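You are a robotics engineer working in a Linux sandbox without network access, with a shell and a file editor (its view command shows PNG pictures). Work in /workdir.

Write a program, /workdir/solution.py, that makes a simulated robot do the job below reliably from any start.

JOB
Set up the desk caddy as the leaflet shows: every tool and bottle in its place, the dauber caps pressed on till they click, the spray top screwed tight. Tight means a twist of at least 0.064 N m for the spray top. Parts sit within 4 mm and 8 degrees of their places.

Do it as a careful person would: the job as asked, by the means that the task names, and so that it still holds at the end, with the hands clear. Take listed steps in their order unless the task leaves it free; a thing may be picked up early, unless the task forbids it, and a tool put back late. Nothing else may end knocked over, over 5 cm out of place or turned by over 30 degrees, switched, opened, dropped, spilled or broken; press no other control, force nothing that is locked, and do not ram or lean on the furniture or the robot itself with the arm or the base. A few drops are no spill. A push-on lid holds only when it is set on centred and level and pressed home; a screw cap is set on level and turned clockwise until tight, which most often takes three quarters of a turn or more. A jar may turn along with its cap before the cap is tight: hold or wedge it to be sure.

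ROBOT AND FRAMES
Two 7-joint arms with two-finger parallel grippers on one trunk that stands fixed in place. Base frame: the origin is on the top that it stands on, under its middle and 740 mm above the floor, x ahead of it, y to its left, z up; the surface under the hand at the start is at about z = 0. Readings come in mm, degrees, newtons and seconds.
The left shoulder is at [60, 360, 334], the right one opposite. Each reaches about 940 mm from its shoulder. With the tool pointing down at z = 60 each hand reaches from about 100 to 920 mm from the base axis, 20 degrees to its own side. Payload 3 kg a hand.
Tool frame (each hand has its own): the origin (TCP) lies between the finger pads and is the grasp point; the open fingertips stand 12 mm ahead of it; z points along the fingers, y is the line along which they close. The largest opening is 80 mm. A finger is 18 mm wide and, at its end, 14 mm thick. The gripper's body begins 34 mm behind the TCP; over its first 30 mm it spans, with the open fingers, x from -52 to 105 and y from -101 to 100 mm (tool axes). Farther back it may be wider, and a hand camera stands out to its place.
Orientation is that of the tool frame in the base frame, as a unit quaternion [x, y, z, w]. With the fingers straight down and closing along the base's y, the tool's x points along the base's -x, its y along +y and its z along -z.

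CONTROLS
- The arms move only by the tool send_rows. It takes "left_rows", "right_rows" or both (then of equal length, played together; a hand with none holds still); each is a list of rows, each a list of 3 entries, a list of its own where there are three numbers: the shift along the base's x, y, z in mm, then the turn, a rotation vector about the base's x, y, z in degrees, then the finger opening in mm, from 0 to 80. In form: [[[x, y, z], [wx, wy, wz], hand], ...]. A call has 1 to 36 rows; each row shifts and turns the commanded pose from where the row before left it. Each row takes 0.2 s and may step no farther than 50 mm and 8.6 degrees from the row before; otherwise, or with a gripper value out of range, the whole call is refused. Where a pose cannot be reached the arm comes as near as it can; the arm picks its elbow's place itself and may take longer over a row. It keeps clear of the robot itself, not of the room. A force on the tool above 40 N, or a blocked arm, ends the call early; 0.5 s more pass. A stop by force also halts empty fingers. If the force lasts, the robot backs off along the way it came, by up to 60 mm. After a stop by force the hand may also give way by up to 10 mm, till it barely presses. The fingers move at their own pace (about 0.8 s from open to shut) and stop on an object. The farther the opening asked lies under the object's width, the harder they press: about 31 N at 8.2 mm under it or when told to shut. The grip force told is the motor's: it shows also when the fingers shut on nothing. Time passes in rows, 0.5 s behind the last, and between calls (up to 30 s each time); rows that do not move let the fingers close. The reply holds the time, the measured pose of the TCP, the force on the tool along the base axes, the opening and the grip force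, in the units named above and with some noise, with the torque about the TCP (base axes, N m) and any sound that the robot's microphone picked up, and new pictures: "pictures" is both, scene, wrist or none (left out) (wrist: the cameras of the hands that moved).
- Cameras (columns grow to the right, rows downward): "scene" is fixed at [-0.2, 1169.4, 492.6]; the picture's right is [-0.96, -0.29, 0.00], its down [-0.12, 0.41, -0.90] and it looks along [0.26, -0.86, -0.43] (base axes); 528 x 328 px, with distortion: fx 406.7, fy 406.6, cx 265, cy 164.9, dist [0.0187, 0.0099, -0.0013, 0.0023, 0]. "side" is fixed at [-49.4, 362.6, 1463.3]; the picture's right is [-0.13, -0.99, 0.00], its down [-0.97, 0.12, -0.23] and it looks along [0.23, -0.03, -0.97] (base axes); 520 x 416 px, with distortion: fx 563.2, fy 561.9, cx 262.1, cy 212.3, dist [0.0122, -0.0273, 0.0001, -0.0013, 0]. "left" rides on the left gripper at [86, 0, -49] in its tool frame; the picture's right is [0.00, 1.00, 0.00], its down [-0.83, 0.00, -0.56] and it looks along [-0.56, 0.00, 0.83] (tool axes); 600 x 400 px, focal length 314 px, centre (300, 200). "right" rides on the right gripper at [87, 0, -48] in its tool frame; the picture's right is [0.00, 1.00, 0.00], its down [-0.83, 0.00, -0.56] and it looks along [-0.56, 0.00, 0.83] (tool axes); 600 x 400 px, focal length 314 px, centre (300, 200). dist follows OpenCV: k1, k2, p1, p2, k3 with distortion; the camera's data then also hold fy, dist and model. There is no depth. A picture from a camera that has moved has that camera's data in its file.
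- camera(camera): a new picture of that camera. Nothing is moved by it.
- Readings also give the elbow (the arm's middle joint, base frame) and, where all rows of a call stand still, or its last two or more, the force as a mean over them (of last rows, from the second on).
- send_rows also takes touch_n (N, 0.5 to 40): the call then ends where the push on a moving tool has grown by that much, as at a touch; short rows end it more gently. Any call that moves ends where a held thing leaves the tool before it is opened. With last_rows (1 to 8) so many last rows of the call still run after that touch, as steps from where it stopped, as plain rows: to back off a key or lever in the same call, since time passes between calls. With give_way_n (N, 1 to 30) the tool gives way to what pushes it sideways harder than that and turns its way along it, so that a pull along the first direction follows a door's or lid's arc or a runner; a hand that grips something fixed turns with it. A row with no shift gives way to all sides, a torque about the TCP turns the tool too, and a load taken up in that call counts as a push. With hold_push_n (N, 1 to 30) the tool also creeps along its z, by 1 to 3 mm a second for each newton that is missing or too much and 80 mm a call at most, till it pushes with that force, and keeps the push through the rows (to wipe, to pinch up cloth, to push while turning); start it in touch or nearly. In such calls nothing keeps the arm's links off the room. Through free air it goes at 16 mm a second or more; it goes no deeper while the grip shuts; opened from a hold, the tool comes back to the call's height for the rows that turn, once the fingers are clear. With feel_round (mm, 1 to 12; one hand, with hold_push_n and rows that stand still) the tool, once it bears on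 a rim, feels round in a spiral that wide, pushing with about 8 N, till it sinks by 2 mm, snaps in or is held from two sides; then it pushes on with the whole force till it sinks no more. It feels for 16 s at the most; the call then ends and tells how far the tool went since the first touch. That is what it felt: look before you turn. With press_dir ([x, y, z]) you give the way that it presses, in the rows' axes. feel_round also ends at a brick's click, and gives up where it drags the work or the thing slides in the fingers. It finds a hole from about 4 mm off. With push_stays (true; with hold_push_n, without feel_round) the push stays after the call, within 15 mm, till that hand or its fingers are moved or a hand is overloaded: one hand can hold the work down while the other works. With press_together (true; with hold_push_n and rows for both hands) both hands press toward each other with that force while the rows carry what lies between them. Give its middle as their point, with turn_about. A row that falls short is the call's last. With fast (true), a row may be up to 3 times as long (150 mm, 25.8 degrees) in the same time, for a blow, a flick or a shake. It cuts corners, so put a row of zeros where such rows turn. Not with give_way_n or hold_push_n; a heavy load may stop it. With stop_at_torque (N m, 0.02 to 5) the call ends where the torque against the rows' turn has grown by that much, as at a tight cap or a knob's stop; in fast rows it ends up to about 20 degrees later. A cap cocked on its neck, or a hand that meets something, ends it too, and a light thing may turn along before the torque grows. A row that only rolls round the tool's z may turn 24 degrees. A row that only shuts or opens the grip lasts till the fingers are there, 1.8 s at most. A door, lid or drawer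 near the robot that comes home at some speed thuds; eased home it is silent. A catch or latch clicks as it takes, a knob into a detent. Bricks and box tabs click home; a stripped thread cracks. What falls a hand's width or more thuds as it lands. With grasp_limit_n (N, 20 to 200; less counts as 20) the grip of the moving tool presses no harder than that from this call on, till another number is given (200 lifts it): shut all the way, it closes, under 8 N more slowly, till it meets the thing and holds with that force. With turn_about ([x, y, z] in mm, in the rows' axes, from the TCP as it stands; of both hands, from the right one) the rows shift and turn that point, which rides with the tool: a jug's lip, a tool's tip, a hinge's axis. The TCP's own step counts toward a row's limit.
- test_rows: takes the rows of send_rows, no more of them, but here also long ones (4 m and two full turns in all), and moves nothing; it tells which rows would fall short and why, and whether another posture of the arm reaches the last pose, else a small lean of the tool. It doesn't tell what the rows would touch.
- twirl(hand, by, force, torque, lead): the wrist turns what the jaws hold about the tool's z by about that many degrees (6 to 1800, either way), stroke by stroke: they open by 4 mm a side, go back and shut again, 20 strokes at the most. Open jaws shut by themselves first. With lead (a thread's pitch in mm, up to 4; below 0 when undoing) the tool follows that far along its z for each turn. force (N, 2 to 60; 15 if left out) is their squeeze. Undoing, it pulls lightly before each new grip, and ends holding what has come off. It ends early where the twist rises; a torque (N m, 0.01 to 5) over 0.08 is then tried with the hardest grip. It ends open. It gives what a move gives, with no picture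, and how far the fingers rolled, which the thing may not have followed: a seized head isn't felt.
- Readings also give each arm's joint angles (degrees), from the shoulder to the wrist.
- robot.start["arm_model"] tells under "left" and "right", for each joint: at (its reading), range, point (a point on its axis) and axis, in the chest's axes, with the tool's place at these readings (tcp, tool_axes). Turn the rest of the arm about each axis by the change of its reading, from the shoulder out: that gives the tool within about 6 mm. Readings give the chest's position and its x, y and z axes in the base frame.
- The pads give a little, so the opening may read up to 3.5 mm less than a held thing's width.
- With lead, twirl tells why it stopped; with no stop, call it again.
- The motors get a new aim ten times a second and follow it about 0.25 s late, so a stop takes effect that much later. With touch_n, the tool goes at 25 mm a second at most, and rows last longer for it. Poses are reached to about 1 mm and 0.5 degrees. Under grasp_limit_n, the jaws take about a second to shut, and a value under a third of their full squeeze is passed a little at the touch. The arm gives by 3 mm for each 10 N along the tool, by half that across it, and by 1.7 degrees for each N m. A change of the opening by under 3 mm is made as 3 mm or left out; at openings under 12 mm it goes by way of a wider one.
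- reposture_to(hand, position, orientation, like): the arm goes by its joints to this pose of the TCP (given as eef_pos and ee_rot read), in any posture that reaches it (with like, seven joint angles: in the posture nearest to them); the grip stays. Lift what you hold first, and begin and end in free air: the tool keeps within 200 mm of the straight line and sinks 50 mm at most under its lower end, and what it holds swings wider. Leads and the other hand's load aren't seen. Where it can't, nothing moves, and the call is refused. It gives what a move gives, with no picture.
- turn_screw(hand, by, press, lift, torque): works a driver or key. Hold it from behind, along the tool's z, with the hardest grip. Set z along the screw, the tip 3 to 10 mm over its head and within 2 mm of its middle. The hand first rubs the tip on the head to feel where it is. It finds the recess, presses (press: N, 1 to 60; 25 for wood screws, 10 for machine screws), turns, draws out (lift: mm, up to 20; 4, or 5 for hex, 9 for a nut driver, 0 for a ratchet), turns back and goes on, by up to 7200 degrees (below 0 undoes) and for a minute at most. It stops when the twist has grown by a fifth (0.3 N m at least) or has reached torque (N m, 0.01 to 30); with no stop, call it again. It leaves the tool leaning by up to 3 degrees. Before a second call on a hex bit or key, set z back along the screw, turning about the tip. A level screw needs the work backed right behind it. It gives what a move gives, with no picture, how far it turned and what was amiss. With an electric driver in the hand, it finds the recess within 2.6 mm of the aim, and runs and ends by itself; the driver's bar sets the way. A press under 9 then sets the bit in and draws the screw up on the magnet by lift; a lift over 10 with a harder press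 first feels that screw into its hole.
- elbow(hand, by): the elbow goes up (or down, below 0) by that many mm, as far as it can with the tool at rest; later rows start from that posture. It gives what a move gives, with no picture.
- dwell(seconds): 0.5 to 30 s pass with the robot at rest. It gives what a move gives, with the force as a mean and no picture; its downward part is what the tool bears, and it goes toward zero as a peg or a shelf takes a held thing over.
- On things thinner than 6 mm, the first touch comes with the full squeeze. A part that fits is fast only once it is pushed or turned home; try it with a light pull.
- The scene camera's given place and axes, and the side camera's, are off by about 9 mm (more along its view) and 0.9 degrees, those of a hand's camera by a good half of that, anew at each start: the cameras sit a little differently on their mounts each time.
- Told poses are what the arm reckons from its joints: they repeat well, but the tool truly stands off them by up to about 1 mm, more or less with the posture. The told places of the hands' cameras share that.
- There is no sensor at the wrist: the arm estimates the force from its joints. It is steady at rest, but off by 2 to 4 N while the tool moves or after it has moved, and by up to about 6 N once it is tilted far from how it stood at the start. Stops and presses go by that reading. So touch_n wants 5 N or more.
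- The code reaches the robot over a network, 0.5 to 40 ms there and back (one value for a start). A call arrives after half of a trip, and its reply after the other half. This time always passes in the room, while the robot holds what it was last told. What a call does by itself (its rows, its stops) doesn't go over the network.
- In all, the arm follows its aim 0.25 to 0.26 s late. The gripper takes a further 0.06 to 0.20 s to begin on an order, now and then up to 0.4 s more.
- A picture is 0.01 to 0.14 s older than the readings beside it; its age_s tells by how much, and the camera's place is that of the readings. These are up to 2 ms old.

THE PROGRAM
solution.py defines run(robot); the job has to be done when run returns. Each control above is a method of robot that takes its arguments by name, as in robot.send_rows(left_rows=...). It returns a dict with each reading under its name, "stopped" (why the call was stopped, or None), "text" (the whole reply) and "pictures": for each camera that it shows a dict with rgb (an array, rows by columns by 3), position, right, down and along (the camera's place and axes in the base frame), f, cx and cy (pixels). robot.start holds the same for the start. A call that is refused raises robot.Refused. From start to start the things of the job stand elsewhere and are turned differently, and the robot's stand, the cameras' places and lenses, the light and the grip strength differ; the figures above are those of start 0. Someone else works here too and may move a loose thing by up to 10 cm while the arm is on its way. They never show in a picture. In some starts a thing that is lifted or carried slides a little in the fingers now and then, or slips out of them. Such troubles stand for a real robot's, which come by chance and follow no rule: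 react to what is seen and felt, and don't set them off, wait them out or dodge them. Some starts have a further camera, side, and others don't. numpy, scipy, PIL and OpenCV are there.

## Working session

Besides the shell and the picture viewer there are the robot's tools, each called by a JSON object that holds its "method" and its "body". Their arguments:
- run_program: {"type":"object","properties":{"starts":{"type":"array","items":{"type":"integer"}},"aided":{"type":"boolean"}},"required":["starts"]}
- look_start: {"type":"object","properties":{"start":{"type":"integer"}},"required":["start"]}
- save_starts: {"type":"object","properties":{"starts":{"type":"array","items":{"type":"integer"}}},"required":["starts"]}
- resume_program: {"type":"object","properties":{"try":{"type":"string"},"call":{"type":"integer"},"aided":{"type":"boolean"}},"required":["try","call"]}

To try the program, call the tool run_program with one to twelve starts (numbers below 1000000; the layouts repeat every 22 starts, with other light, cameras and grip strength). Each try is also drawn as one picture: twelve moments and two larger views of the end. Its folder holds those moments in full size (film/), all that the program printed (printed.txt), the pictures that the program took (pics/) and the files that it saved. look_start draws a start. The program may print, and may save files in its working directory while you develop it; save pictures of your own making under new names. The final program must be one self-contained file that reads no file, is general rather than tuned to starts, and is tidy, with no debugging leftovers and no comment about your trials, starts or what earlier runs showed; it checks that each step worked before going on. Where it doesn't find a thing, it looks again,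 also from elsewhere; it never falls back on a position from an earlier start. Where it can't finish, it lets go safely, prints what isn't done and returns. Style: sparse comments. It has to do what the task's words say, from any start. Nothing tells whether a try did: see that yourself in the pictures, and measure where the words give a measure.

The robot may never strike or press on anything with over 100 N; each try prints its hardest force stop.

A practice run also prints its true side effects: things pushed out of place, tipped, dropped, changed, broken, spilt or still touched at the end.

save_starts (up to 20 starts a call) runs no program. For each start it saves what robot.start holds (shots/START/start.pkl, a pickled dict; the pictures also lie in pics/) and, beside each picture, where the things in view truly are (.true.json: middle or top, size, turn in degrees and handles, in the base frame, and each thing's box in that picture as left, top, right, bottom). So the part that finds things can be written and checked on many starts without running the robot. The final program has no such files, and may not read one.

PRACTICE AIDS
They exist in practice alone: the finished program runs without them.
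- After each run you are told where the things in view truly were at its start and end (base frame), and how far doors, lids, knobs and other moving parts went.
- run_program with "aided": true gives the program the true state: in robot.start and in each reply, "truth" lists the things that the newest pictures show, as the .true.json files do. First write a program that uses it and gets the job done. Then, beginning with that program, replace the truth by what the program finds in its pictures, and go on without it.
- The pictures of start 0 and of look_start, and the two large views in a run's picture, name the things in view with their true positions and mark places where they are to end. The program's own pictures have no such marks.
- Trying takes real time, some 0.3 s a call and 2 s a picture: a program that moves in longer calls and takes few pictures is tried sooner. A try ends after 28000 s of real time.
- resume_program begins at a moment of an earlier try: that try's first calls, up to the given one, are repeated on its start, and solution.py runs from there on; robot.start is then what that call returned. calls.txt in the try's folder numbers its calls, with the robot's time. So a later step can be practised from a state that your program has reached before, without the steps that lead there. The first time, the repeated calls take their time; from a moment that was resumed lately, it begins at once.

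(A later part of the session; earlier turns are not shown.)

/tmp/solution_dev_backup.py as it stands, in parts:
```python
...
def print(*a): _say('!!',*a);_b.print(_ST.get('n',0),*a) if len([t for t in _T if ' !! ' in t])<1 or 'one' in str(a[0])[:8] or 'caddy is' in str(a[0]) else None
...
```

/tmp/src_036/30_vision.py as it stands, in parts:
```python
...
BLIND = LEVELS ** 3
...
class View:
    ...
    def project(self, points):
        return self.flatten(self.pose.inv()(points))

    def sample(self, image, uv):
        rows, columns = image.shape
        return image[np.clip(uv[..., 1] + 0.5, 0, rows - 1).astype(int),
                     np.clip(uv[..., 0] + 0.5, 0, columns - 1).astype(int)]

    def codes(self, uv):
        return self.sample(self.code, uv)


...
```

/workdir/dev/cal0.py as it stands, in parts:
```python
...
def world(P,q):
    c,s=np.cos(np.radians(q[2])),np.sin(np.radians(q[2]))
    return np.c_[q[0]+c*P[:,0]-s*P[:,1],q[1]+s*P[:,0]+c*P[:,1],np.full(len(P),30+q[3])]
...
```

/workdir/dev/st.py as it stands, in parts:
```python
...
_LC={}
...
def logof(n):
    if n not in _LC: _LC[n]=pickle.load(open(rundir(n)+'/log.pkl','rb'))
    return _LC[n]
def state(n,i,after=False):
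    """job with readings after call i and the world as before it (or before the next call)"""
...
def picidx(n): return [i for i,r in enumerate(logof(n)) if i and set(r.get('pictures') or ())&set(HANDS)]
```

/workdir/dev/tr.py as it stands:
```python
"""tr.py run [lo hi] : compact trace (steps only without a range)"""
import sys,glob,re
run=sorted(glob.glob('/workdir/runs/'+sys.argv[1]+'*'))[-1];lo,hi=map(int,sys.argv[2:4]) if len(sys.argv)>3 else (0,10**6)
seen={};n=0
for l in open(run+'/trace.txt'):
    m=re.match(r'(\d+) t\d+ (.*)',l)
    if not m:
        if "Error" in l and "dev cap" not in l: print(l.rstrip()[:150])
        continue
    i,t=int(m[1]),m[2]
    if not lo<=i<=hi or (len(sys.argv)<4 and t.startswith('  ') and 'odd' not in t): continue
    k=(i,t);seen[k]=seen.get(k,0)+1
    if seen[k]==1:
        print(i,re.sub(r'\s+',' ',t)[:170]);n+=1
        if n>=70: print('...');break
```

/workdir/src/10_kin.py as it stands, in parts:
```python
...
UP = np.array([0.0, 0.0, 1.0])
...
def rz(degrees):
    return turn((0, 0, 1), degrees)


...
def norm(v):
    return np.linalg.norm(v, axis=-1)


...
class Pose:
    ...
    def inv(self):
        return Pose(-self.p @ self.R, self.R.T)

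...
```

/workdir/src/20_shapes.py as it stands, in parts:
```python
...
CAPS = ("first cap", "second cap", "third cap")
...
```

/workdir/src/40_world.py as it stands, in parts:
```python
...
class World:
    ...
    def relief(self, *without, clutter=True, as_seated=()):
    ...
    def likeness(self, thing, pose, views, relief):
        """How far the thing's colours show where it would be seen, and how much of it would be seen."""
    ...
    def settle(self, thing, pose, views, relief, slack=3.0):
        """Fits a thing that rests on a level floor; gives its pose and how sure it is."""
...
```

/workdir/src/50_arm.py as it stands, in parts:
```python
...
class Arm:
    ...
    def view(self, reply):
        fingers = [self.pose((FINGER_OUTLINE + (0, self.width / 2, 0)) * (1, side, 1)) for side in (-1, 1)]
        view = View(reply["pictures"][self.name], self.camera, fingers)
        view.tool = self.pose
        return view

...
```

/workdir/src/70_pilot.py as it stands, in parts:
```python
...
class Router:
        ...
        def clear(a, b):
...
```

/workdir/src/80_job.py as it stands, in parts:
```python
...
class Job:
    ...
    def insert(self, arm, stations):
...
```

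```bash
cd /workdir && export OMP_NUM_THREADS=1; python dev/tr.py 036_start300 74 90 | grep -v " find\| test" | cut -c1-150; python dev/tr.py 036_start300 500 530 | grep -v "None\|travel" | cut -c1-110 | head -14;  python dev/tr.py 036_start300 780 811 | grep -v "None\|travel"| cut -c1-110 | tail -8; cat dev/drops.py; ls runs/036_start300*; cat runs/036_start300*/printed.txt | tail -3
```

```text
75  travel left [200. 338. 47.] c32.1 q[50, 27, -52, 163, -134, -24, -61]
76  sight spray top [1.7 0.2 0. ] -1.7 0.47
77  feel False left [-0.1 0.1 -1.3] F[ 2. -2. 1.]
79  hold [-0.1 -0.1 -0.8] [-0. 0.1 0. ] like 0.65 own w 36.8 
79 abandon spray top
79 put_down spray top left [460. 763.6 15. ] y180.0 t105
82 refused reposture_to it found no way there; nothing moved
87  odd {'heard': 'thud'}
89 seek spray top
530  find spray top [203.7 74.8 15. ] y-9.9 t105 0.22
530  find spray top [199.1 63.5 0. ] y-0.0 t0 0.25
530  find spray top [206.7 566. 45. ] y-139.7 t105 0.26
530  find spray top [198. 571.5 30. ] y0.0 t0 0.32
530  find spray top [218.3 661. 35. ] y-12.6 t105 0.31
530  find spray top [211.9 627. 20. ] y0.0 t0 0.29
530  find spray top [217.4 647.8 29. ] y-21.4 t105 0.33
530  find spray top [212.3 629.6 14. ] y0.0 t0 0.26
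530  find spray top [217. 709.7 21. ] y74.8 t105 0.22
530  find spray top [404.2 211.6 6. ] y0.0 t0 0.16
530 !! spray top: the spray top is nowhere to be seen
530 take dome brush left s38 b0 y0 c4.6 at [424. 39.7 0. ] y-0.0 t0
811  find spray top [28.8 45.4 35. ] y-156.6 t105 0.29
811  find spray top [ 13.5 -55. 20. ] y-0.0 t0 0.23
811  find spray top [505.8 91.7 29. ] y123.2 t105 0.17
811  find spray top [ 13.9 -55.2 14. ] y-0.0 t0 0.18
811  find spray top [ -10.7 -246.6 6. ] y-0.0 t0 0.13
811  seek [250.4 375. 45. ] y3.4 t105
811 !! spray top: no hand gets at it
811 inspect 
import sys,re; sys.path.insert(0,'/workdir/dev')
from st import *
import st
for run in sorted(glob.glob('/workdir/runs/'+sys.argv[1]+'*')):
    if not os.path.exists(run+'/trace.txt'): continue
    ev=[(int(m[1]),m[2]) for l in open(run+'/trace.txt') if (m:=re.match(r'(\d+) t\d+ !! (.*): it slipped',l))]
    if not ev: continue
    n=run.split('/')[-1];L=logof(n)
    for i,name in ev:
        h='left' if 'left' in [a for a,v in L[i]['world']['arms'].items() if v[2]] else 'right';key='cap' if 'cap' in name else name
        T=next(([t for t in r['truth'] if t['name'].endswith(key)] for r in L[i+3:] if any(t['name'].endswith(key) for t in r.get('truth') or [])),None)
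        print(n,i,name,'hand at',np.round(L[i][h+'_eef_pos']),L[i]['call'][0],T and {k:v for k,v in T[0].items() if k not in('name','box','boxes','size','handles')})
    st._LC.clear()
calls.txt
film
film.png
log.pkl
pics
printed.txt
solution.py
trace.txt
839 Not done: spray top
```

```bash
cd /workdir && export OMP_NUM_THREADS=1; python - <<'E'
import sys; sys.path.insert(0,'dev')
from st import *
L=logof('036_start300')
for i in range(77,96):
    r=L[i]
    if r['call'][0]!='test_rows': print(i,r['call'][0],r.get('left_eef_pos'),r.get('left_width'),r.get('left_finger_force'),r.get('heard'),(r.get('stopped') or '')[:60],r.get('clock'),list(r.get('pictures') or ()))
E
python dev/tr.py 036_start300 87 130 | grep -v "None\| test" | cut -c1-120 | head -24; python dev/sv.py 3 0.8 "036_start300:76-92:spray top"
```

```text
77 send_rows [200.1, 339.1, 18.2] 46.0 0.0 None  166.9 []
78 send_rows [200.1, 339.2, 18.2] 36.8 37.5 None  168.0 []
79 send_rows [200.8, 339.0, 45.4] 36.8 38.4 None  169.6 ['left']
81 send_rows [319.2, 178.2, 170.6] 36.8 37.9 None  174.3 []
82 reposture_to None None None None  None []
83 reposture_to [509.8, 156.1, 183.6] 36.8 38.4 None  177.3 []
84 reposture_to [516.4, 279.6, 367.1] 36.8 38.0 None  179.7 []
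85 reposture_to [452.8, 782.2, 419.6] 36.8 38.2 None  183.1 []
87 send_rows [453.0, 781.4, 157.5] 0.0 25.7 thud stopped in row 9 (left hand): the held thing left the tool;  185.4 []
88 send_rows [452.8, 781.4, 157.4] 20.0 0.1 None  186.3 []
89 dwell [452.8, 781.4, 157.4] 20.0 0.0 None  191.8 []
91 send_rows [436.0, 783.7, 187.4] 80.0 0.0 None  196.8 []
92 send_rows [436.0, 783.7, 187.5] 80.0 0.0 None  197.7 ['left']
94 send_rows [503.2, 707.3, 221.0] 80.0 0.0 None  204.8 []
95 send_rows [503.2, 707.3, 221.1] 80.0 0.0 None  205.8 ['left']
87  odd {'heard': 'thud'}
89 seek spray top
91  travel left [436. 784. 187.] c0.9 q[-36, 18, -10, 117, -12, 53, -54]
94  travel left [503. 707. 221.] c2.4 q[-22, 11, -18, 122, 8, 49, 63]
95  find spray top [461.5 822.8 15. ] y-88.7 t105 0.60
95  find spray top [452.2 823.1 0. ] y0.0 t0 0.41
95  find spray top [519. 698.5 45. ] y-58.3 t105 0.09
95  find spray top [261. 676.9 35. ] y-45.0 t105 0.21
95  find spray top [231.2 701.6 20. ] y-0.0 t0 0.16
95  find spray top [238. 654. 29.] y158.7 t105 0.22
95  find spray top [250.8 671.3 14. ] y-0.0 t0 0.12
95  find spray top [234.5 651.1 21. ] y172.5 t105 0.23
95  find spray top [241.1 669. 6. ] y-0.0 t0 0.20
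95  seek [461.5 822.8 15. ] y-88.7 t105
95 take divider right s68 b0 y0 c3.0 at [440.8 180.8 4. ] y-98.5 t0
97  travel left [203. 754. 380.] c0.0 q[-34, -29, -31, 136, -16, 70, 13]
104  travel right [441. 182. 104.] c0.0 q[54, 37, 1, 101, -1, 42, -26]
105  sight divider [ 0.9 -0. 0. ] -0.0 0.54
106  feel False left [ 0.1 -0.2 0.2] F[ 1. -1. 1.]
108  hold [ 0. -0.1 -0. ] [-0.1 -0. -0.4] like 0.65 own w 3.0 
108 insert divider right s68 b0 y-180 c2.3
111  travel right [312. 348. 123.] c2.3 q[56, 53, 20, 72, -19, 58, -101]
112 refused reposture_to it found no way there; nothing moved
116  travel left [309. 585. 141.] c3.0 q[-104, 37, 39, 128, 21, 93, 29]
```

View /workdir/view/a.png

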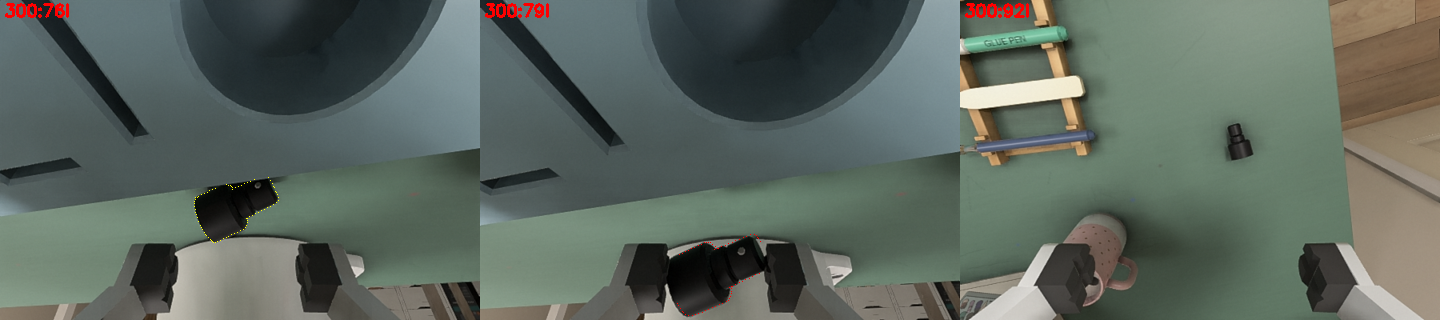

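```bash
cd /workdir && export OMP_NUM_THREADS=1; ls runs | sed 's/_start.*//' | uniq -c | tail -9 | tr '\n' ' '; python dev/drops.py 03 | cut -c1-220
```

```text
      1 027       1 028       3 029       3 030      12 031       2 033      12 034       1 035      12 036 030_start49 1097 ruler hand at [508.  29. 258.] send_rows {'centre': [165.0, 373.0, 2.0], 'yaw': -160.0, 'tilt': 90, 'foot_top_z': [0.0, 3.0]}
030_start64 86 black dauber hand at [ 182. -107.  170.] send_rows {'centre': [110.0, -280.0, 17.0], 'yaw': -130.0, 'tilt': 90, 'foot_top_z': [-6.0, 40.0]}
034_start276 141 pink dauber hand at [ 239. -184.  160.] send_rows {'centre': [270.0, -240.0, 17.0], 'yaw': -143.0, 'tilt': 90, 'foot_top_z': [-5.0, 39.0]}
034_start276 253 pink dauber hand at [606. 504. 329.] reposture_to {'centre': [638.0, 459.0, 17.0], 'yaw': -9.0, 'tilt': 90, 'foot_top_z': [-7.0, 41.0]}
034_start277 566 ruler hand at [ 471. -233.  249.] send_rows {'centre': [459.0, -127.0, 20.0], 'yaw': -9.0, 'tilt': 90, 'foot_top_z': [18.0, 21.0]}
034_start283 116 teal dauber hand at [326. 140.  97.] send_rows {'centre': [329.0, 137.0, 39.0], 'yaw': 111.0, 'tilt': 0, 'foot_top_z': [0.0, 78.0]}
036_start290 79 dome brush hand at [188. 137.  78.] send_rows {'centre': [189.0, 133.0, 28.0], 'yaw': 102.0, 'tilt': 0, 'foot_top_z': [0.0, 57.0]}
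036_start290 700 mop brush hand at [278. 696. 167.] send_rows {'centre': [265.0, 595.0, 17.0], 'yaw': 163.0, 'tilt': 82, 'foot_top_z': [-9.0, 44.0]}
036_start299 99 black dauber hand at [  64. -178.   98.] send_rows {'centre': [64.0, -179.0, 39.0], 'yaw': -102.0, 'tilt': 0, 'foot_top_z': [0.0, 78.0]}
036_start299 203 third cap hand at [ 338. -160.  128.] send_rows {'centre': [362.0, -59.0, 80.0], 'yaw': -164.0, 'tilt': 0, 'foot_top_z': [70.0, 89.0]}
036_start300 247 spritz bottle hand at [ 88. 179. 213.] send_rows {'centre': [32.0, 166.0, 17.0], 'yaw': 81.0, 'tilt': 90, 'foot_top_z': [0.0, 34.0]}
036_start300 394 mister hand at [268. -42. 102.] send_rows {'centre': [268.0, -42.0, 41.0], 'yaw': 162.0, 'tilt': 0, 'foot_top_z': [0.0, 82.0]}
036_start301 271 spray top hand at [180.  17.  50.] send_rows None
036_start305 326 spray top hand at [527.  45. 184.] send_rows None
```

```bash
cd /workdir && export OMP_NUM_THREADS=1; python dev/tr.py 036_start299 196 228 | grep -v "None\| test\|travel" | cut -c1-130 | head -24; python dev/sv.py 3 0.8 "036_start299:204-224:third cap"
```

```text
198  sight third cap [-0.4 -1.2 0. ] -0.0 0.94
199  feel False left [ 0.2 0.1 -0.4] F[ 1. -2. 2.]
201  hold [-0.2 -0.2 -0.1] [ 0.1 -0. -0. ] like 0.97 own w 30.8 
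201 insert third cap left s21 b15 y30 c1.0
203  odd {'heard': 'thud'}
203 !! third cap: it slipped out of the left hand
205 seek third cap
211  find third cap [ 266.7 -233.7 0. ] y-0.0 t0 0.87
211  find third cap [ 269.2 -236.2 16.1] y-141.1 t90 0.53
211  find third cap [266.4 28.7 30. ] y-0.0 t0 0.22
211  find third cap [471.1 10.2 46.1] y-88.0 t90 0.35
211  find third cap [474.3 -46.8 20. ] y0.0 t0 0.05
211  find third cap [497.4 18.5 36.1] y-86.0 t90 0.34
211  find third cap [512.7 35.3 14. ] y0.0 t0 0.51
211  find third cap [476. 21.8 30.1] y-97.6 t90 0.37
211  find third cap [532.8 40.9 6. ] y0.0 t0 0.45
211  find third cap [509.6 -51.3 22.1] y-105.4 t90 0.32
211  seek [ 266.7 -233.7 0. ] y-0.0 t0
211 take third cap left s14 b0 y0 c3.0 at [ 266.7 -233.7 0. ] y-0.0 t0
214  sight third cap [-0.5 0.4 0. ] -0.0 0.77
215  feel False left [0.1 0.3 0.1] F[ 0. -2. 1.]
217  hold [-0. 0.1 0.6] [-0. 0.1 0. ] like 0.96 own w 31.5 
217 insert third cap left s14 b-0 y-15 c3.0
220  hold [-0.1 0.1 0.2] [-0. 0.1 0. ] like 0.97 own w 31.2 
```

View /workdir/view/a.png

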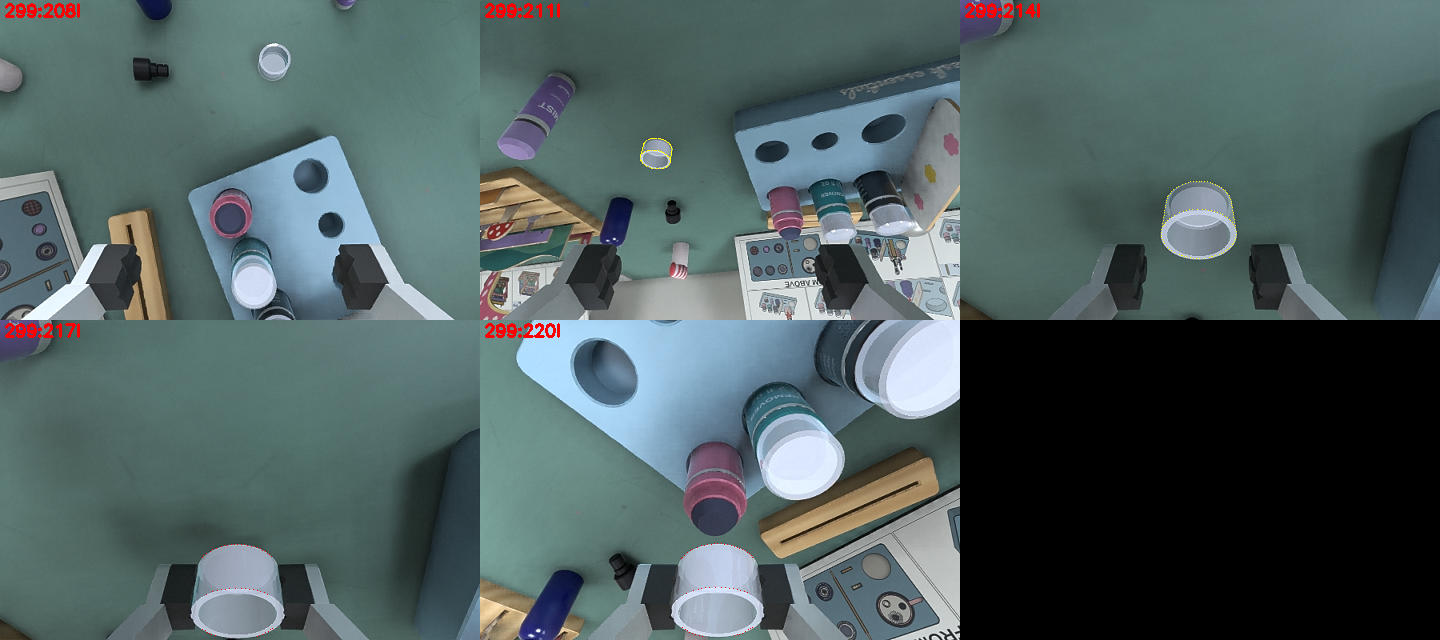

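```bash
cd /workdir && cat src/30_vision.py
```

```text
# ---------------------------------------------------------------- vision

TABLE_RGB = np.array([111.0, 136.0, 120.0])
LEVELS = 40
BLIND = LEVELS ** 3
DICE = np.random.default_rng(1)
# the ends of edges of an open finger's dark pad, and the way to their lighter side
PAD_EDGES = np.array([[(9, 49.3, -3), (9, 49.3, 7), (0, 1, 0)], [(7, 48.6, -5), (-6, 48.6, -5), (0, 1, 0)],
                      [(9, 42.5, 10), (9, 47.5, 10), (0, 0, 1)]])


def tints(rgb):
    level = np.log((rgb + 8) / (TABLE_RGB + 8))
    return np.stack([level[..., 0] - level[..., 1], level[..., 2] - level[..., 1], level.mean(-1)], -1)


def colour_table(leeway):
    """For each quantised colour, how much more it looks like each of COLOURS than like the table or anything."""
    steps = 400 * ((np.arange(LEVELS) + 0.5) / LEVELS) ** 2
    seen = tints(np.stack(np.meshgrid(steps, steps, steps, indexing="ij"), -1).reshape(-1, 3))
    like = []
    for model in COLOURS.values():
        spread = np.zeros((3, 3))
        spread[np.tril_indices(3)] = model[3:]
        spread = np.linalg.cholesky(spread @ spread.T + np.diag(leeway) ** 2 * bool(like))
        off = np.linalg.solve(spread, (seen - model[:3]).T)
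        like.append((1 + (off ** 2).sum(0) / 8) ** -5.5 / np.linalg.det(spread))
    like = np.array(like).T
    odds = like / (like + like[:, :1] * (np.arange(len(COLOURS)) > 0) + 12)
    odds[:, 0] = like[:, 0] / (like[:, 0] + 12)
    odds = np.c_[odds, 1 - odds[:, 0]]
    return np.vstack([odds, 0 * odds[:1]]).astype(np.float32)


LIKENESS, LENIENT = colour_table((0, 0, 0)), colour_table((0.03, 0.03, 0.25))


class Camera:
    def __init__(self):
        self.error, self.doubt, self.tables = Pose(), (4, 4, 10, 0.5, 0.5, 0.5), []

    def balance(self, rgb):
        """Evens out cast and exposure by the desk's green. The first pictures settle the cast."""
        pixels = cv2.resize(rgb, None, fx=0.2, fy=0.2, interpolation=cv2.INTER_AREA).reshape(-1, 3).astype(float)
        settled = len(self.tables) >= 6
        tint, table = tints(pixels), np.median(self.tables, 0) if settled else TABLE_RGB
        for within in (0.045,) if settled else (0.14, 0.07, 0.05):
            green = (norm(tint[:, :2] - tints(table)[:2]) < within) & (abs(tint[:, 2]) < 0.9)
            if green.mean() > 0.04:
                seen = np.percentile(pixels[green], 60, axis=0)
                table = table * seen.sum() / table.sum() if settled else seen
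        if not settled:
            self.tables.append(table)
        return rgb * (TABLE_RGB / table).astype(np.float32)


class View:
    def __init__(self, picture, camera, screens=()):
        rgb, self.camera = np.ascontiguousarray(picture["rgb"]), camera
        self.f, self.middle = picture["f"], np.array([picture["cx"], picture["cy"]]) - 0.5
        if "dist" in picture:
            K = np.array([[self.f, 0, self.middle[0]], [0, picture["fy"], self.middle[1]], [0, 0, 1]])
            rgb = cv2.undistort(rgb, K, np.asarray(picture["dist"], float))
        axes = np.array([picture["right"], picture["down"], picture["along"]], float).T
        self.told = Pose(picture["position"], Rotation.from_matrix(axes).as_matrix())
        self.rgb = rgb
        level = np.sqrt(cv2.GaussianBlur(camera.balance(rgb), (0, 0), 0.7) / 400)
        self.code = (np.minimum(level * LEVELS, LEVELS - 1).astype(int) @ [LEVELS ** 2, LEVELS, 1]).astype(np.uint16)
        self.code[[0, -1]] = self.code[:, [0, -1]] = BLIND
        self.code = self.without(*screens).code

    def without(self, *screens, edge=9):
        """The same view, blind wherever one of these clouds of points shows."""
        view = copy.copy(self)
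        view.code = self.code.copy()
        for points in screens:
            uv, depth = self.project(points)
            if (depth > 5).any():
                hull = cv2.convexHull(uv[depth > 5].astype(np.int32))
                cv2.fillConvexPoly(view.code, hull, BLIND)
                cv2.polylines(view.code, [hull], True, BLIND, edge)
        return view

    @property
    def pose(self):
        return self.told @ self.camera.error

    def flatten(self, local):
        depth = local[..., 2]
        return local[..., :2] * (self.f / np.maximum(depth, 1e-3))[..., None] + self.middle, depth

    def project(self, points):
        return self.flatten(self.pose.inv()(points))

    def sample(self, image, uv):
        rows, columns = image.shape
        return image[np.clip(uv[..., 1] + 0.5, 0, rows - 1).astype(int),
                     np.clip(uv[..., 0] + 0.5, 0, columns - 1).astype(int)]

    def codes(self, uv):
        return self.sample(self.code, uv)


def match(shape, p, R, views, count=160):
    """How well poses fit the pictures: the right colours within the outline, and not around it."""
    P, N, C = (v[:count] for v in shape.skin)
    H, n1, n2, tint = (v[:count] for v in shape.halo)
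    total, weight = np.zeros(len(p)), np.zeros(len(p))
    for view in views:
        camera = view.pose
        uv, depth = view.project(p + R @ shape.centre)
        slack = shape.reach * view.f / np.maximum(depth, 1)
        k = np.flatnonzero((depth > 10) & (abs(uv - view.middle) < view.middle + slack[:, None]).all(1))
        axes = (R[k].transpose(0, 2, 1) @ camera.R).astype(np.float32)
        origin = ((p[k] - camera.p) @ camera.R).astype(np.float32)[:, None]
        eye = np.einsum("nji,nj->ni", R[k], camera.p - p[k])
        far = norm(eye - shape.centre)[:, None]

        def share(points, heed, *colours):
            code = view.codes(view.flatten(points.astype(np.float32) @ axes + origin)[0])
            shown, like = heed * (code != BLIND), np.max([LIKENESS[code, c] for c in colours], 0)
            return (like * shown).sum(1) / (shown.sum(1) + 1e-6), shown.sum(1) / (heed.sum(1) + 1e-6)

        inside, shown = share(P, np.maximum(eye @ N.T - (N * P).sum(1), 0) / far, C)
        limb = (eye @ n1.T - (n1 * H).sum(1) + 3) * (eye @ n2.T - (n2 * H).sum(1) + 3) < 0.06 * far ** 2
        around, _ = share(H, limb, tint, shape.colour)
        heed = shown ** 2 * (300 / np.maximum(far[:, 0], 150))
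        total[k] += heed * (inside - 0.7 * around)
        weight[k] += heed
    return total / (weight + 0.1)


def shake(pose, frame, x):
    """Copies of a pose, each shifted and turned by a row of x in the axes of frame."""
    turns = frame.R @ rotmat(x[:, 3:]) @ frame.R.T
    return frame.p + x[:, :3] @ frame.R.T + turns @ (pose.p - frame.p), turns @ pose.R


def polish(shape, pose, views, sigma, frame=None, rounds=5, count=120):
    frame = frame or Pose(pose(shape.centre))
    best, sigma = np.zeros(6), np.asarray(sigma, float)
    for level in 0.62 ** np.arange(rounds):
        x = best + level * sigma * DICE.normal(size=(count, 6)) * (np.arange(count) > 0)[:, None]
        score = match(shape, *shake(pose, frame, x), views)
        score -= 0.004 * ((x / np.maximum(sigma, 1e-6)) ** 2).sum(1)
        best = x[np.argsort(-score)[:3 if level > 0.3 else 8]].mean(0)
    p, R = shake(pose, frame, best[None])
    return Pose(p[0], R[0]), match(shape, p, R, views, 400)[0]


def search(shape, views, low, high, rests, allowed, keep=4):
    """The best allowed places for a shape within a rectangle, as (score, pose); rests are poses over the origin."""
    step = shape.grain
    grid = np.mgrid[low[0]:high[0]:step, low[1]:high[1]:step, 0:1].reshape(3, -1).T
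    grid = grid[allowed(grid)]
    P, _, C = shape.skin
    found = []
    for rest in rests:
        anchor = P[norm(P - shape.centre).argmin()] if not shape.holds(shape.centre) else shape.centre
        alike = LIKENESS[:, np.flatnonzero(np.bincount(C) > 20)].max(1)
        codes = np.array([view.codes(view.project(grid + rest(anchor) * UP)[0]) for view in views])
        evidence = alike[codes].sum(0) / ((codes != BLIND).sum(0) + 0.3)
        cells = np.argsort(-evidence)[:2500]
        cells = grid[cells[evidence[cells] > 0.3]]
        span = norm((rest(shape.corners) - rest(anchor))[:, :2]).max()
        turning = shape.order > 0 or 1 < rest.tilt() < 179
        yaws = np.arange(*shape.yaws, np.clip(np.degrees(2 * step / span), 5, 30)) if turning else np.zeros(1)
        R = np.tile(rz(yaws), (len(cells), 1, 1))
        p = np.repeat(cells, len(yaws), 0) + R @ (rest.p - rest(anchor) * (1, 1, 0))
        R = R @ rest.R
        for count, left in ((30, 4000), (80, 400), (160, 300)):
            if len(p) > left or count == 160:
                score = np.concatenate([match(shape, p[i:i + 8000], R[i:i + 8000], views, count)
                                        for i in range(0, max(len(p), 1), 8000)])
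                k = np.argsort(-score)[:left]
                p, R = p[k], R[k]
        sigma = (step, step, 0, 0, 0, np.degrees(1.5 * step / span) * turning)
        for _ in range(keep):
            if len(p):
                pose, score = polish(shape, Pose(p[0], R[0]), views, sigma, rounds=4, count=60)
                if shape.reach > 100 and score > 0.1:
                    pose, score = polish(shape, pose, views, (10, 10, 0, 0, 0, 1.5), rounds=7, count=250)
                found.append((score, pose))
                other = norm(p + R @ shape.centre - pose(shape.centre)) > 0.6 * np.sort(shape.size)[1] + 5
                other |= turning & ((R * pose.R).sum((1, 2)) < 1.5)
                other[0] = False
                p, R = p[other], R[other]
    return sorted(found, key=lambda f: -f[0])


def outline(shape, pose, view, hidden=None):
    """The edges of a shape that a view shows: points, their outward image normals, and the colours on both sides."""
    P, T, n1, n2, c1, c2, bulging = shape.edges
    ray = unit(pose.inv()(view.pose.p) - P)
    f1, f2 = (n1 * ray).sum(1), (n2 * ray).sum(1)
    limb = bulging & (f1 * f2 < 0)
    crease = (np.minimum(f1, f2) > 0.15) & ((c1 != c2) | ((n1 * n2).sum(1) < 0.6))
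    k = np.flatnonzero((limb | crease) & (abs((T * ray).sum(1)) < 0.97))
    path = P[k, None] + ray[k, None] * np.geomspace(1.5, 2 * shape.reach, 14)[:, None]
    k = k[~shape.holds(path, -0.25).any(1)]
    if hidden:
        k = k[~hidden(pose(P[k]), view.pose.p)]
    P, T, ray, n1, n2, limb = P[k], T[k], ray[k], n1[k], n2[k], limb[k]
    across = unit(np.cross(T, ray))
    away = np.where(limb[:, None], n1 + n2, (n2 - n1) * np.where(bulging[k], 1, -1)[:, None])
    flat = norm(away) < 1e-3
    away[flat] = UP
    across *= np.where((across * away).sum(1) < 0, -1, 1)[:, None]
    first = ~limb | (f1[k] > 0)
    inner = np.where(first, c1[k], c2[k])
    outer = np.where(limb, np.where(first, c2[k], c1[k]), c2[k])
    outer[limb & (outer != COLOUR["shade"])] = -1
    uv = view.project(pose(P))[0]
    along = unit(view.project(pose(P + 0.1 * T))[0] - uv)
    normal = along[:, ::-1] * (-1, 1)
    normal *= np.sign(((view.project(pose(P + 0.1 * across))[0] - uv) * normal).sum(1))[:, None]
    shown = (view.codes(uv + 4 * normal) != BLIND) & (view.codes(uv - 4 * normal) != BLIND)
    return pose(P)[shown], normal[shown], inner[shown], outer[shown]


def find_edges(view, uv, normal, inner, outer, reach):
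    """Offset along each normal to the likeliest edge within reach pixels, and its clarity."""
    s = np.arange(-np.ceil(reach) - 3, np.ceil(reach) + 3.1, 0.5)
    line = uv[:, None] + s[:, None] * normal[:, None]
    profile = 0
    for side in (-1.2, 0, 1.2):
        at = (line + side * normal[:, None, ::-1] * (-1, 1)).astype(np.float32)
        profile = profile + cv2.remap(view.rgb, at[..., 0], at[..., 1], cv2.INTER_LINEAR).astype(np.float32) / 3
    profile = ndimage.gaussian_filter1d(profile, 1.2, axis=1)
    slope = profile[:, 7:-5] - profile[:, 5:-7]
    slope = norm(slope - 0.6 * slope.mean(2, keepdims=True)) / np.sqrt(profile[:, 6:-6].mean(2) + 30)
    code = view.codes(line)
    own = LENIENT[code, inner[:, None]]
    beyond = np.where((outer >= 0)[:, None], LENIENT[code, outer[:, None]], 1 - own)
    clarity = slope / (slope + 0.6) * (0.3 + 0.7 * own[:, 1:-11]) * (0.3 + 0.7 * beyond[:, 11:-1])
    s = s[6:-6]
    peak = np.zeros_like(slope, bool)
    peak[:, 1:-1] = (slope[:, 1:-1] >= slope[:, :-2]) & (slope[:, 1:-1] > slope[:, 2:]) & (slope[:, 1:-1] > 0.2)
    k = np.clip((peak * clarity * np.exp(-0.7 * (s / reach) ** 2)).argmax(1), 1, len(s) - 2)
    i = np.arange(len(k))
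    before, top, after = slope[i, k - 1], slope[i, k], slope[i, k + 1]
    return s[k] + 0.25 * (before - after) / np.minimum(before - 2 * top + after, -1e-6), (peak * clarity)[i, k]


def image_pull(view, uv, depth, normal):
    """How many pixels points move along their image normals for each mm along the camera's axes."""
    return np.c_[normal * view.f, -(normal * (uv - view.middle)).sum(1)] / depth[:, None]


def place_by_fingers(views):
    """Finds a camera's place on the hand from where the open fingers' dark pads meet their light shells."""
    grey = np.median([view.rgb.mean(2) for view in views], 0).astype(np.float32)
    view, s = views[0], np.arange(-30, 30.1, 0.25)
    for _ in range(3):
        A, b = [], []
        for start, end, lighter in (*PAD_EDGES, *PAD_EDGES * (1, -1, 1)):
            uv, depth = view.project(view.tool(np.linspace(start, end, 15)))
            normal = unit(uv[-1] - uv[0])[::-1] * (-1, 1)
            normal *= np.sign(normal @ (view.project(view.tool(start + lighter))[0] - uv[0]))
            shown = uv[:, 1] < len(grey) - 4
            if shown.sum() < 6:
                continue
            uv, depth = uv[shown], depth[shown]
            at = (uv[:, None] + s[:, None] * normal).astype(np.float32)
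            profile = cv2.remap(grey, at[..., 0], at[..., 1], cv2.INTER_LINEAR, borderMode=cv2.BORDER_REPLICATE).mean(0)
            slope = ndimage.gaussian_filter1d(profile, 4, order=1)
            weight = np.maximum(slope - 0.7 * slope.max(), 0)
            A.append(image_pull(view, uv, depth, np.tile(normal, (len(uv), 1))).mean(0))
            b.append(weight @ s / (weight.sum() + 1e-9))
        view.camera.error = view.camera.error @ Pose(-np.linalg.lstsq(A, b, rcond=None)[0])
    view.camera.doubt = (0.02, 0.02, 0.02, 0.5, 0.5, 0.5)


def fit(shape, pose, views, sigma, frame=None, hidden=None, slack=2.5, cameras=()):
    """Pose that lays the shape's edges on those in the pictures, and the share of them that it finds there.

    sigma: how far it may be off, along and about the axes of frame; slack: the first error allowed for, in mm.
    The mounting errors of the given cameras are fitted along with it."""
    frame = frame or Pose(pose(shape.centre))
    local, errors = frame.inv() @ pose, [camera.error for camera in cameras]
    prior = 1 / np.maximum(np.concatenate([sigma, *(camera.doubt for camera in cameras)]), 1e-4) ** 2
    x, support = np.zeros(len(prior)), 0.0
    for level in np.geomspace(slack, 0.4, 3 + int(slack > 1.6) + int(slack > 5)):
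        A, b, w, reaches = [], [], [], []
        for view in views:
            P, normal, inner, outer = outline(shape, pose, view, hidden)
            if len(P) < 6:
                continue
            uv, depth = view.project(P)
            reach = max(2.0, level * view.f / np.median(depth) + 1)
            offset, clarity = find_edges(view, uv, normal, inner, outer, reach)
            g = image_pull(view, uv, depth, normal)
            pull = g @ view.pose.R.T @ frame.R
            rows = [pull, np.radians(np.cross((P - frame.p) @ frame.R - x[:3], pull))]
            for camera in cameras:
                rows += [v * (camera is view.camera) for v in (-g, -np.radians(np.cross(view.pose.inv()(P), g)))]
            A.append(np.hstack(rows))
            b.append(offset)
            w.append(clarity)
            reaches.append(np.full(len(P), reach))
        if not A:
            break
        A, b, w, reaches = (np.concatenate(v) for v in (A, b, w, reaches))
        step = np.zeros(len(x))
        for share in (0.8, 0.5, 0.35, 0.3, 0.3):
            heed = 0.6 * w / (1 + ((b - A @ step) / (share * reaches)) ** 2) ** 2
            step = np.linalg.solve(A.T @ (heed[:, None] * A) + np.diag(prior), A.T @ (heed * b) - prior * x)
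        x += step
        pose = frame.nudged(x) @ local
        for k, camera in enumerate(cameras):
            camera.error = errors[k].nudged(x[6 + 6 * k:])
        support = np.mean((abs(b - A @ step) < 1.2) & (w > 0.08))
    return pose, support
```

```bash
cd /workdir && export OMP_NUM_THREADS=1; cat > dev/t_mouth.py <<'E'
import sys; sys.path.insert(0,'/workdir/dev')
from st import *
import st
def ratio(pose,view,z):
    a=rz(np.arange(0,360,10.))[:,:,0];out=[]
    for r in (3,7,10,14.7):
        uv=view.project(pose(a*r+UP*z))[0];ok=view.codes(uv)!=BLIND
        out.append(view.sample(view.rgb.mean(2),uv)[ok])
    if min(map(len,out))<12: return None
    inner=np.concatenate(out[:3]);return np.percentile(inner,(20,50))/np.percentile(out[3],70),np.percentile(out[3],70)
for n in sys.argv[1:]:
    L=logof(n);res=[]
    for i in picidx(n):
        if not 60<i<(740 if '299' in n else 330): continue
        w=L[min(i+1,len(L)-1)]['world']
        j=None
        for c in CAPS:
            p,h,f=w['things'][c]
            if p is None or h: continue
            j=j or state(n,i,True);v=j.view;t=j.world[c];e=t.pose.inv()(v.pose.p)-UP*19
            if norm(e)<330 and e[2]/norm(e)>.35:
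                pose=t.pose if any(a.held is t for a in j.arms) else j.world.settle(t,t.pose,[v],j.world.relief(t,clutter=False))[0]
                if j.world.likeness(t,pose,[v],j.world.relief(t,clutter=False))[0]<.4: continue
                r=ratio(pose,v,19)
                if r: res.append((r[0][0],'%d%s d%d a%d %.2f/%.2f'%(i,c[0],norm(e),np.degrees(np.arccos(e[2]/norm(e))),*r[0])))
    res.sort();print(n[-3:],len(res),' | '.join(r[1] for r in res[:14 if '299' in n else 3]));st._LC.clear()
E
python dev/t_mouth.py 036_start299 036_start290 036_start294 036_start296 036_start297 036_start300 036_start303 036_start304 036_start305
```

```text
299 35 713t d112 a51 0.57/0.60 | 214t d112 a51 0.64/0.70 | 211t d283 a51 0.68/0.73 | 272t d112 a51 0.74/0.76 | 716t d99 a63 0.82/0.84 | 719t d99 a63 0.85/0.99 | 726t d99 a63 0.87/1.02 | 733t d99 a63 0.88/1.03 | 217t d98 a63 0.93/1.00 | 158f d99 a63 0.96/0.97 | 180s d99 a63 0.96/0.99 | 262t d99 a63 0.97/1.01 | 255t d99 a63 0.98/1.02 | 241t d98 a63 0.98/1.01
290 17 249s d217 a49 0.80/0.86 | 310t d90 a63 0.97/0.98 | 313t d90 a63 0.99/1.00
294 7 217f d95 a62 0.99/1.01 | 214f d95 a62 1.01/1.03 | 211f d108 a51 1.04/1.05
296 15 211t d221 a56 0.55/0.98 | 211s d272 a63 1.01/1.03 | 275s d93 a64 1.05/1.06
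297 14 233t d89 a63 0.99/0.99 | 236t d89 a63 0.99/1.00 | 97f d283 a62 1.01/1.01
300 9 176f d95 a60 1.05/1.06 | 199s d108 a60 1.06/1.08 | 173f d94 a60 1.07/1.08
303 20 205s d103 a62 0.98/1.00 | 187s d309 a69 0.99/1.00 | 117f d304 a64 0.99/1.00
304 19 121s d307 a66 0.39/0.69 | 165f d87 a63 0.95/0.97 | 148t d311 a67 0.96/0.97
305 6 205s d91 a56 0.96/0.98 | 206s d91 a56 0.97/0.98 | 127t d173 a27 1.07/1.07
```

```bash
cd /workdir && export OMP_NUM_THREADS=1; cat > dev/t_flat.py <<'E'
import sys; sys.path.insert(0,'/workdir/dev')
from st import *
tiles=[]
for n,lo,hi in (('036_start303',640,720),('034_start277',540,600),('036_start297',680,760)):
    L=logof(n);c=0
    for i in picidx(n):
        if not lo<i<hi: continue
        j=state(n,i,True);t=j.world['ruler'];v=j.view
        if t.pose is None: continue
        e=t.pose.inv()(v.pose.p)-UP*75
        if abs(e[1])/norm(e)<.5 or norm(e)>330: continue
        g=np.stack(np.meshgrid(np.arange(-5,155,.25),np.arange(-14,14,.25)),-1);P=np.dstack([g[...,1],0*g[...,0]+1.5*np.sign(e[1]),g[...,0]])
        uv=v.project(t.pose(P))[0].astype('f');im=cv2.remap(v.rgb,uv[...,0],uv[...,1],cv2.INTER_CUBIC)[...,::-1].copy()
        if (im.sum(2)>0).mean()<.6: continue
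        cv2.putText(im,f'{n[-3:]}:{i} y{"+" if e[1]>0 else "-"} d{norm(e):.0f}',(4,14),0,.5,(0,0,255),1);tiles.append(im);c+=1
        if c>=4: break
tiles+=[0*tiles[0]]*(len(tiles)%2);cv2.imwrite('/workdir/view/a.png',np.vstack([np.hstack(tiles[k:k+2]) for k in range(0,len(tiles),2)]))
E
python dev/t_flat.py
```

```text
(no output)
```

View /workdir/view/a.png

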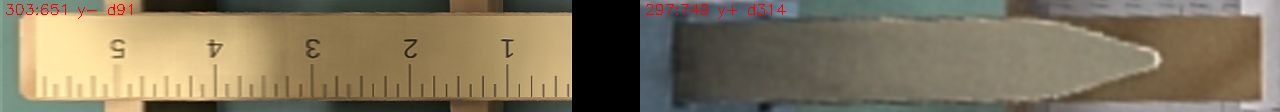

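```bash
cd /workdir && ls view pics start0 start0/* | head -40
```

```text
pics:

start0:
pics

start0/pics:
000_left.json
000_left.png
000_right.json
000_right.png
000_scene.json
000_scene.png
000_side.json
000_side.png

view:
a.png
b.png
l0.png
l1.png
l2.png
scene_a.png
side_a.png
```

```bash
cd /workdir && python -c "
import cv2
for f in ('l0','l1','l2'): print(cv2.imread(f'view/{f}.png').shape)"
```

```text
(1234, 1950, 3)
(1056, 1936, 3)
(960, 1920, 3)
```

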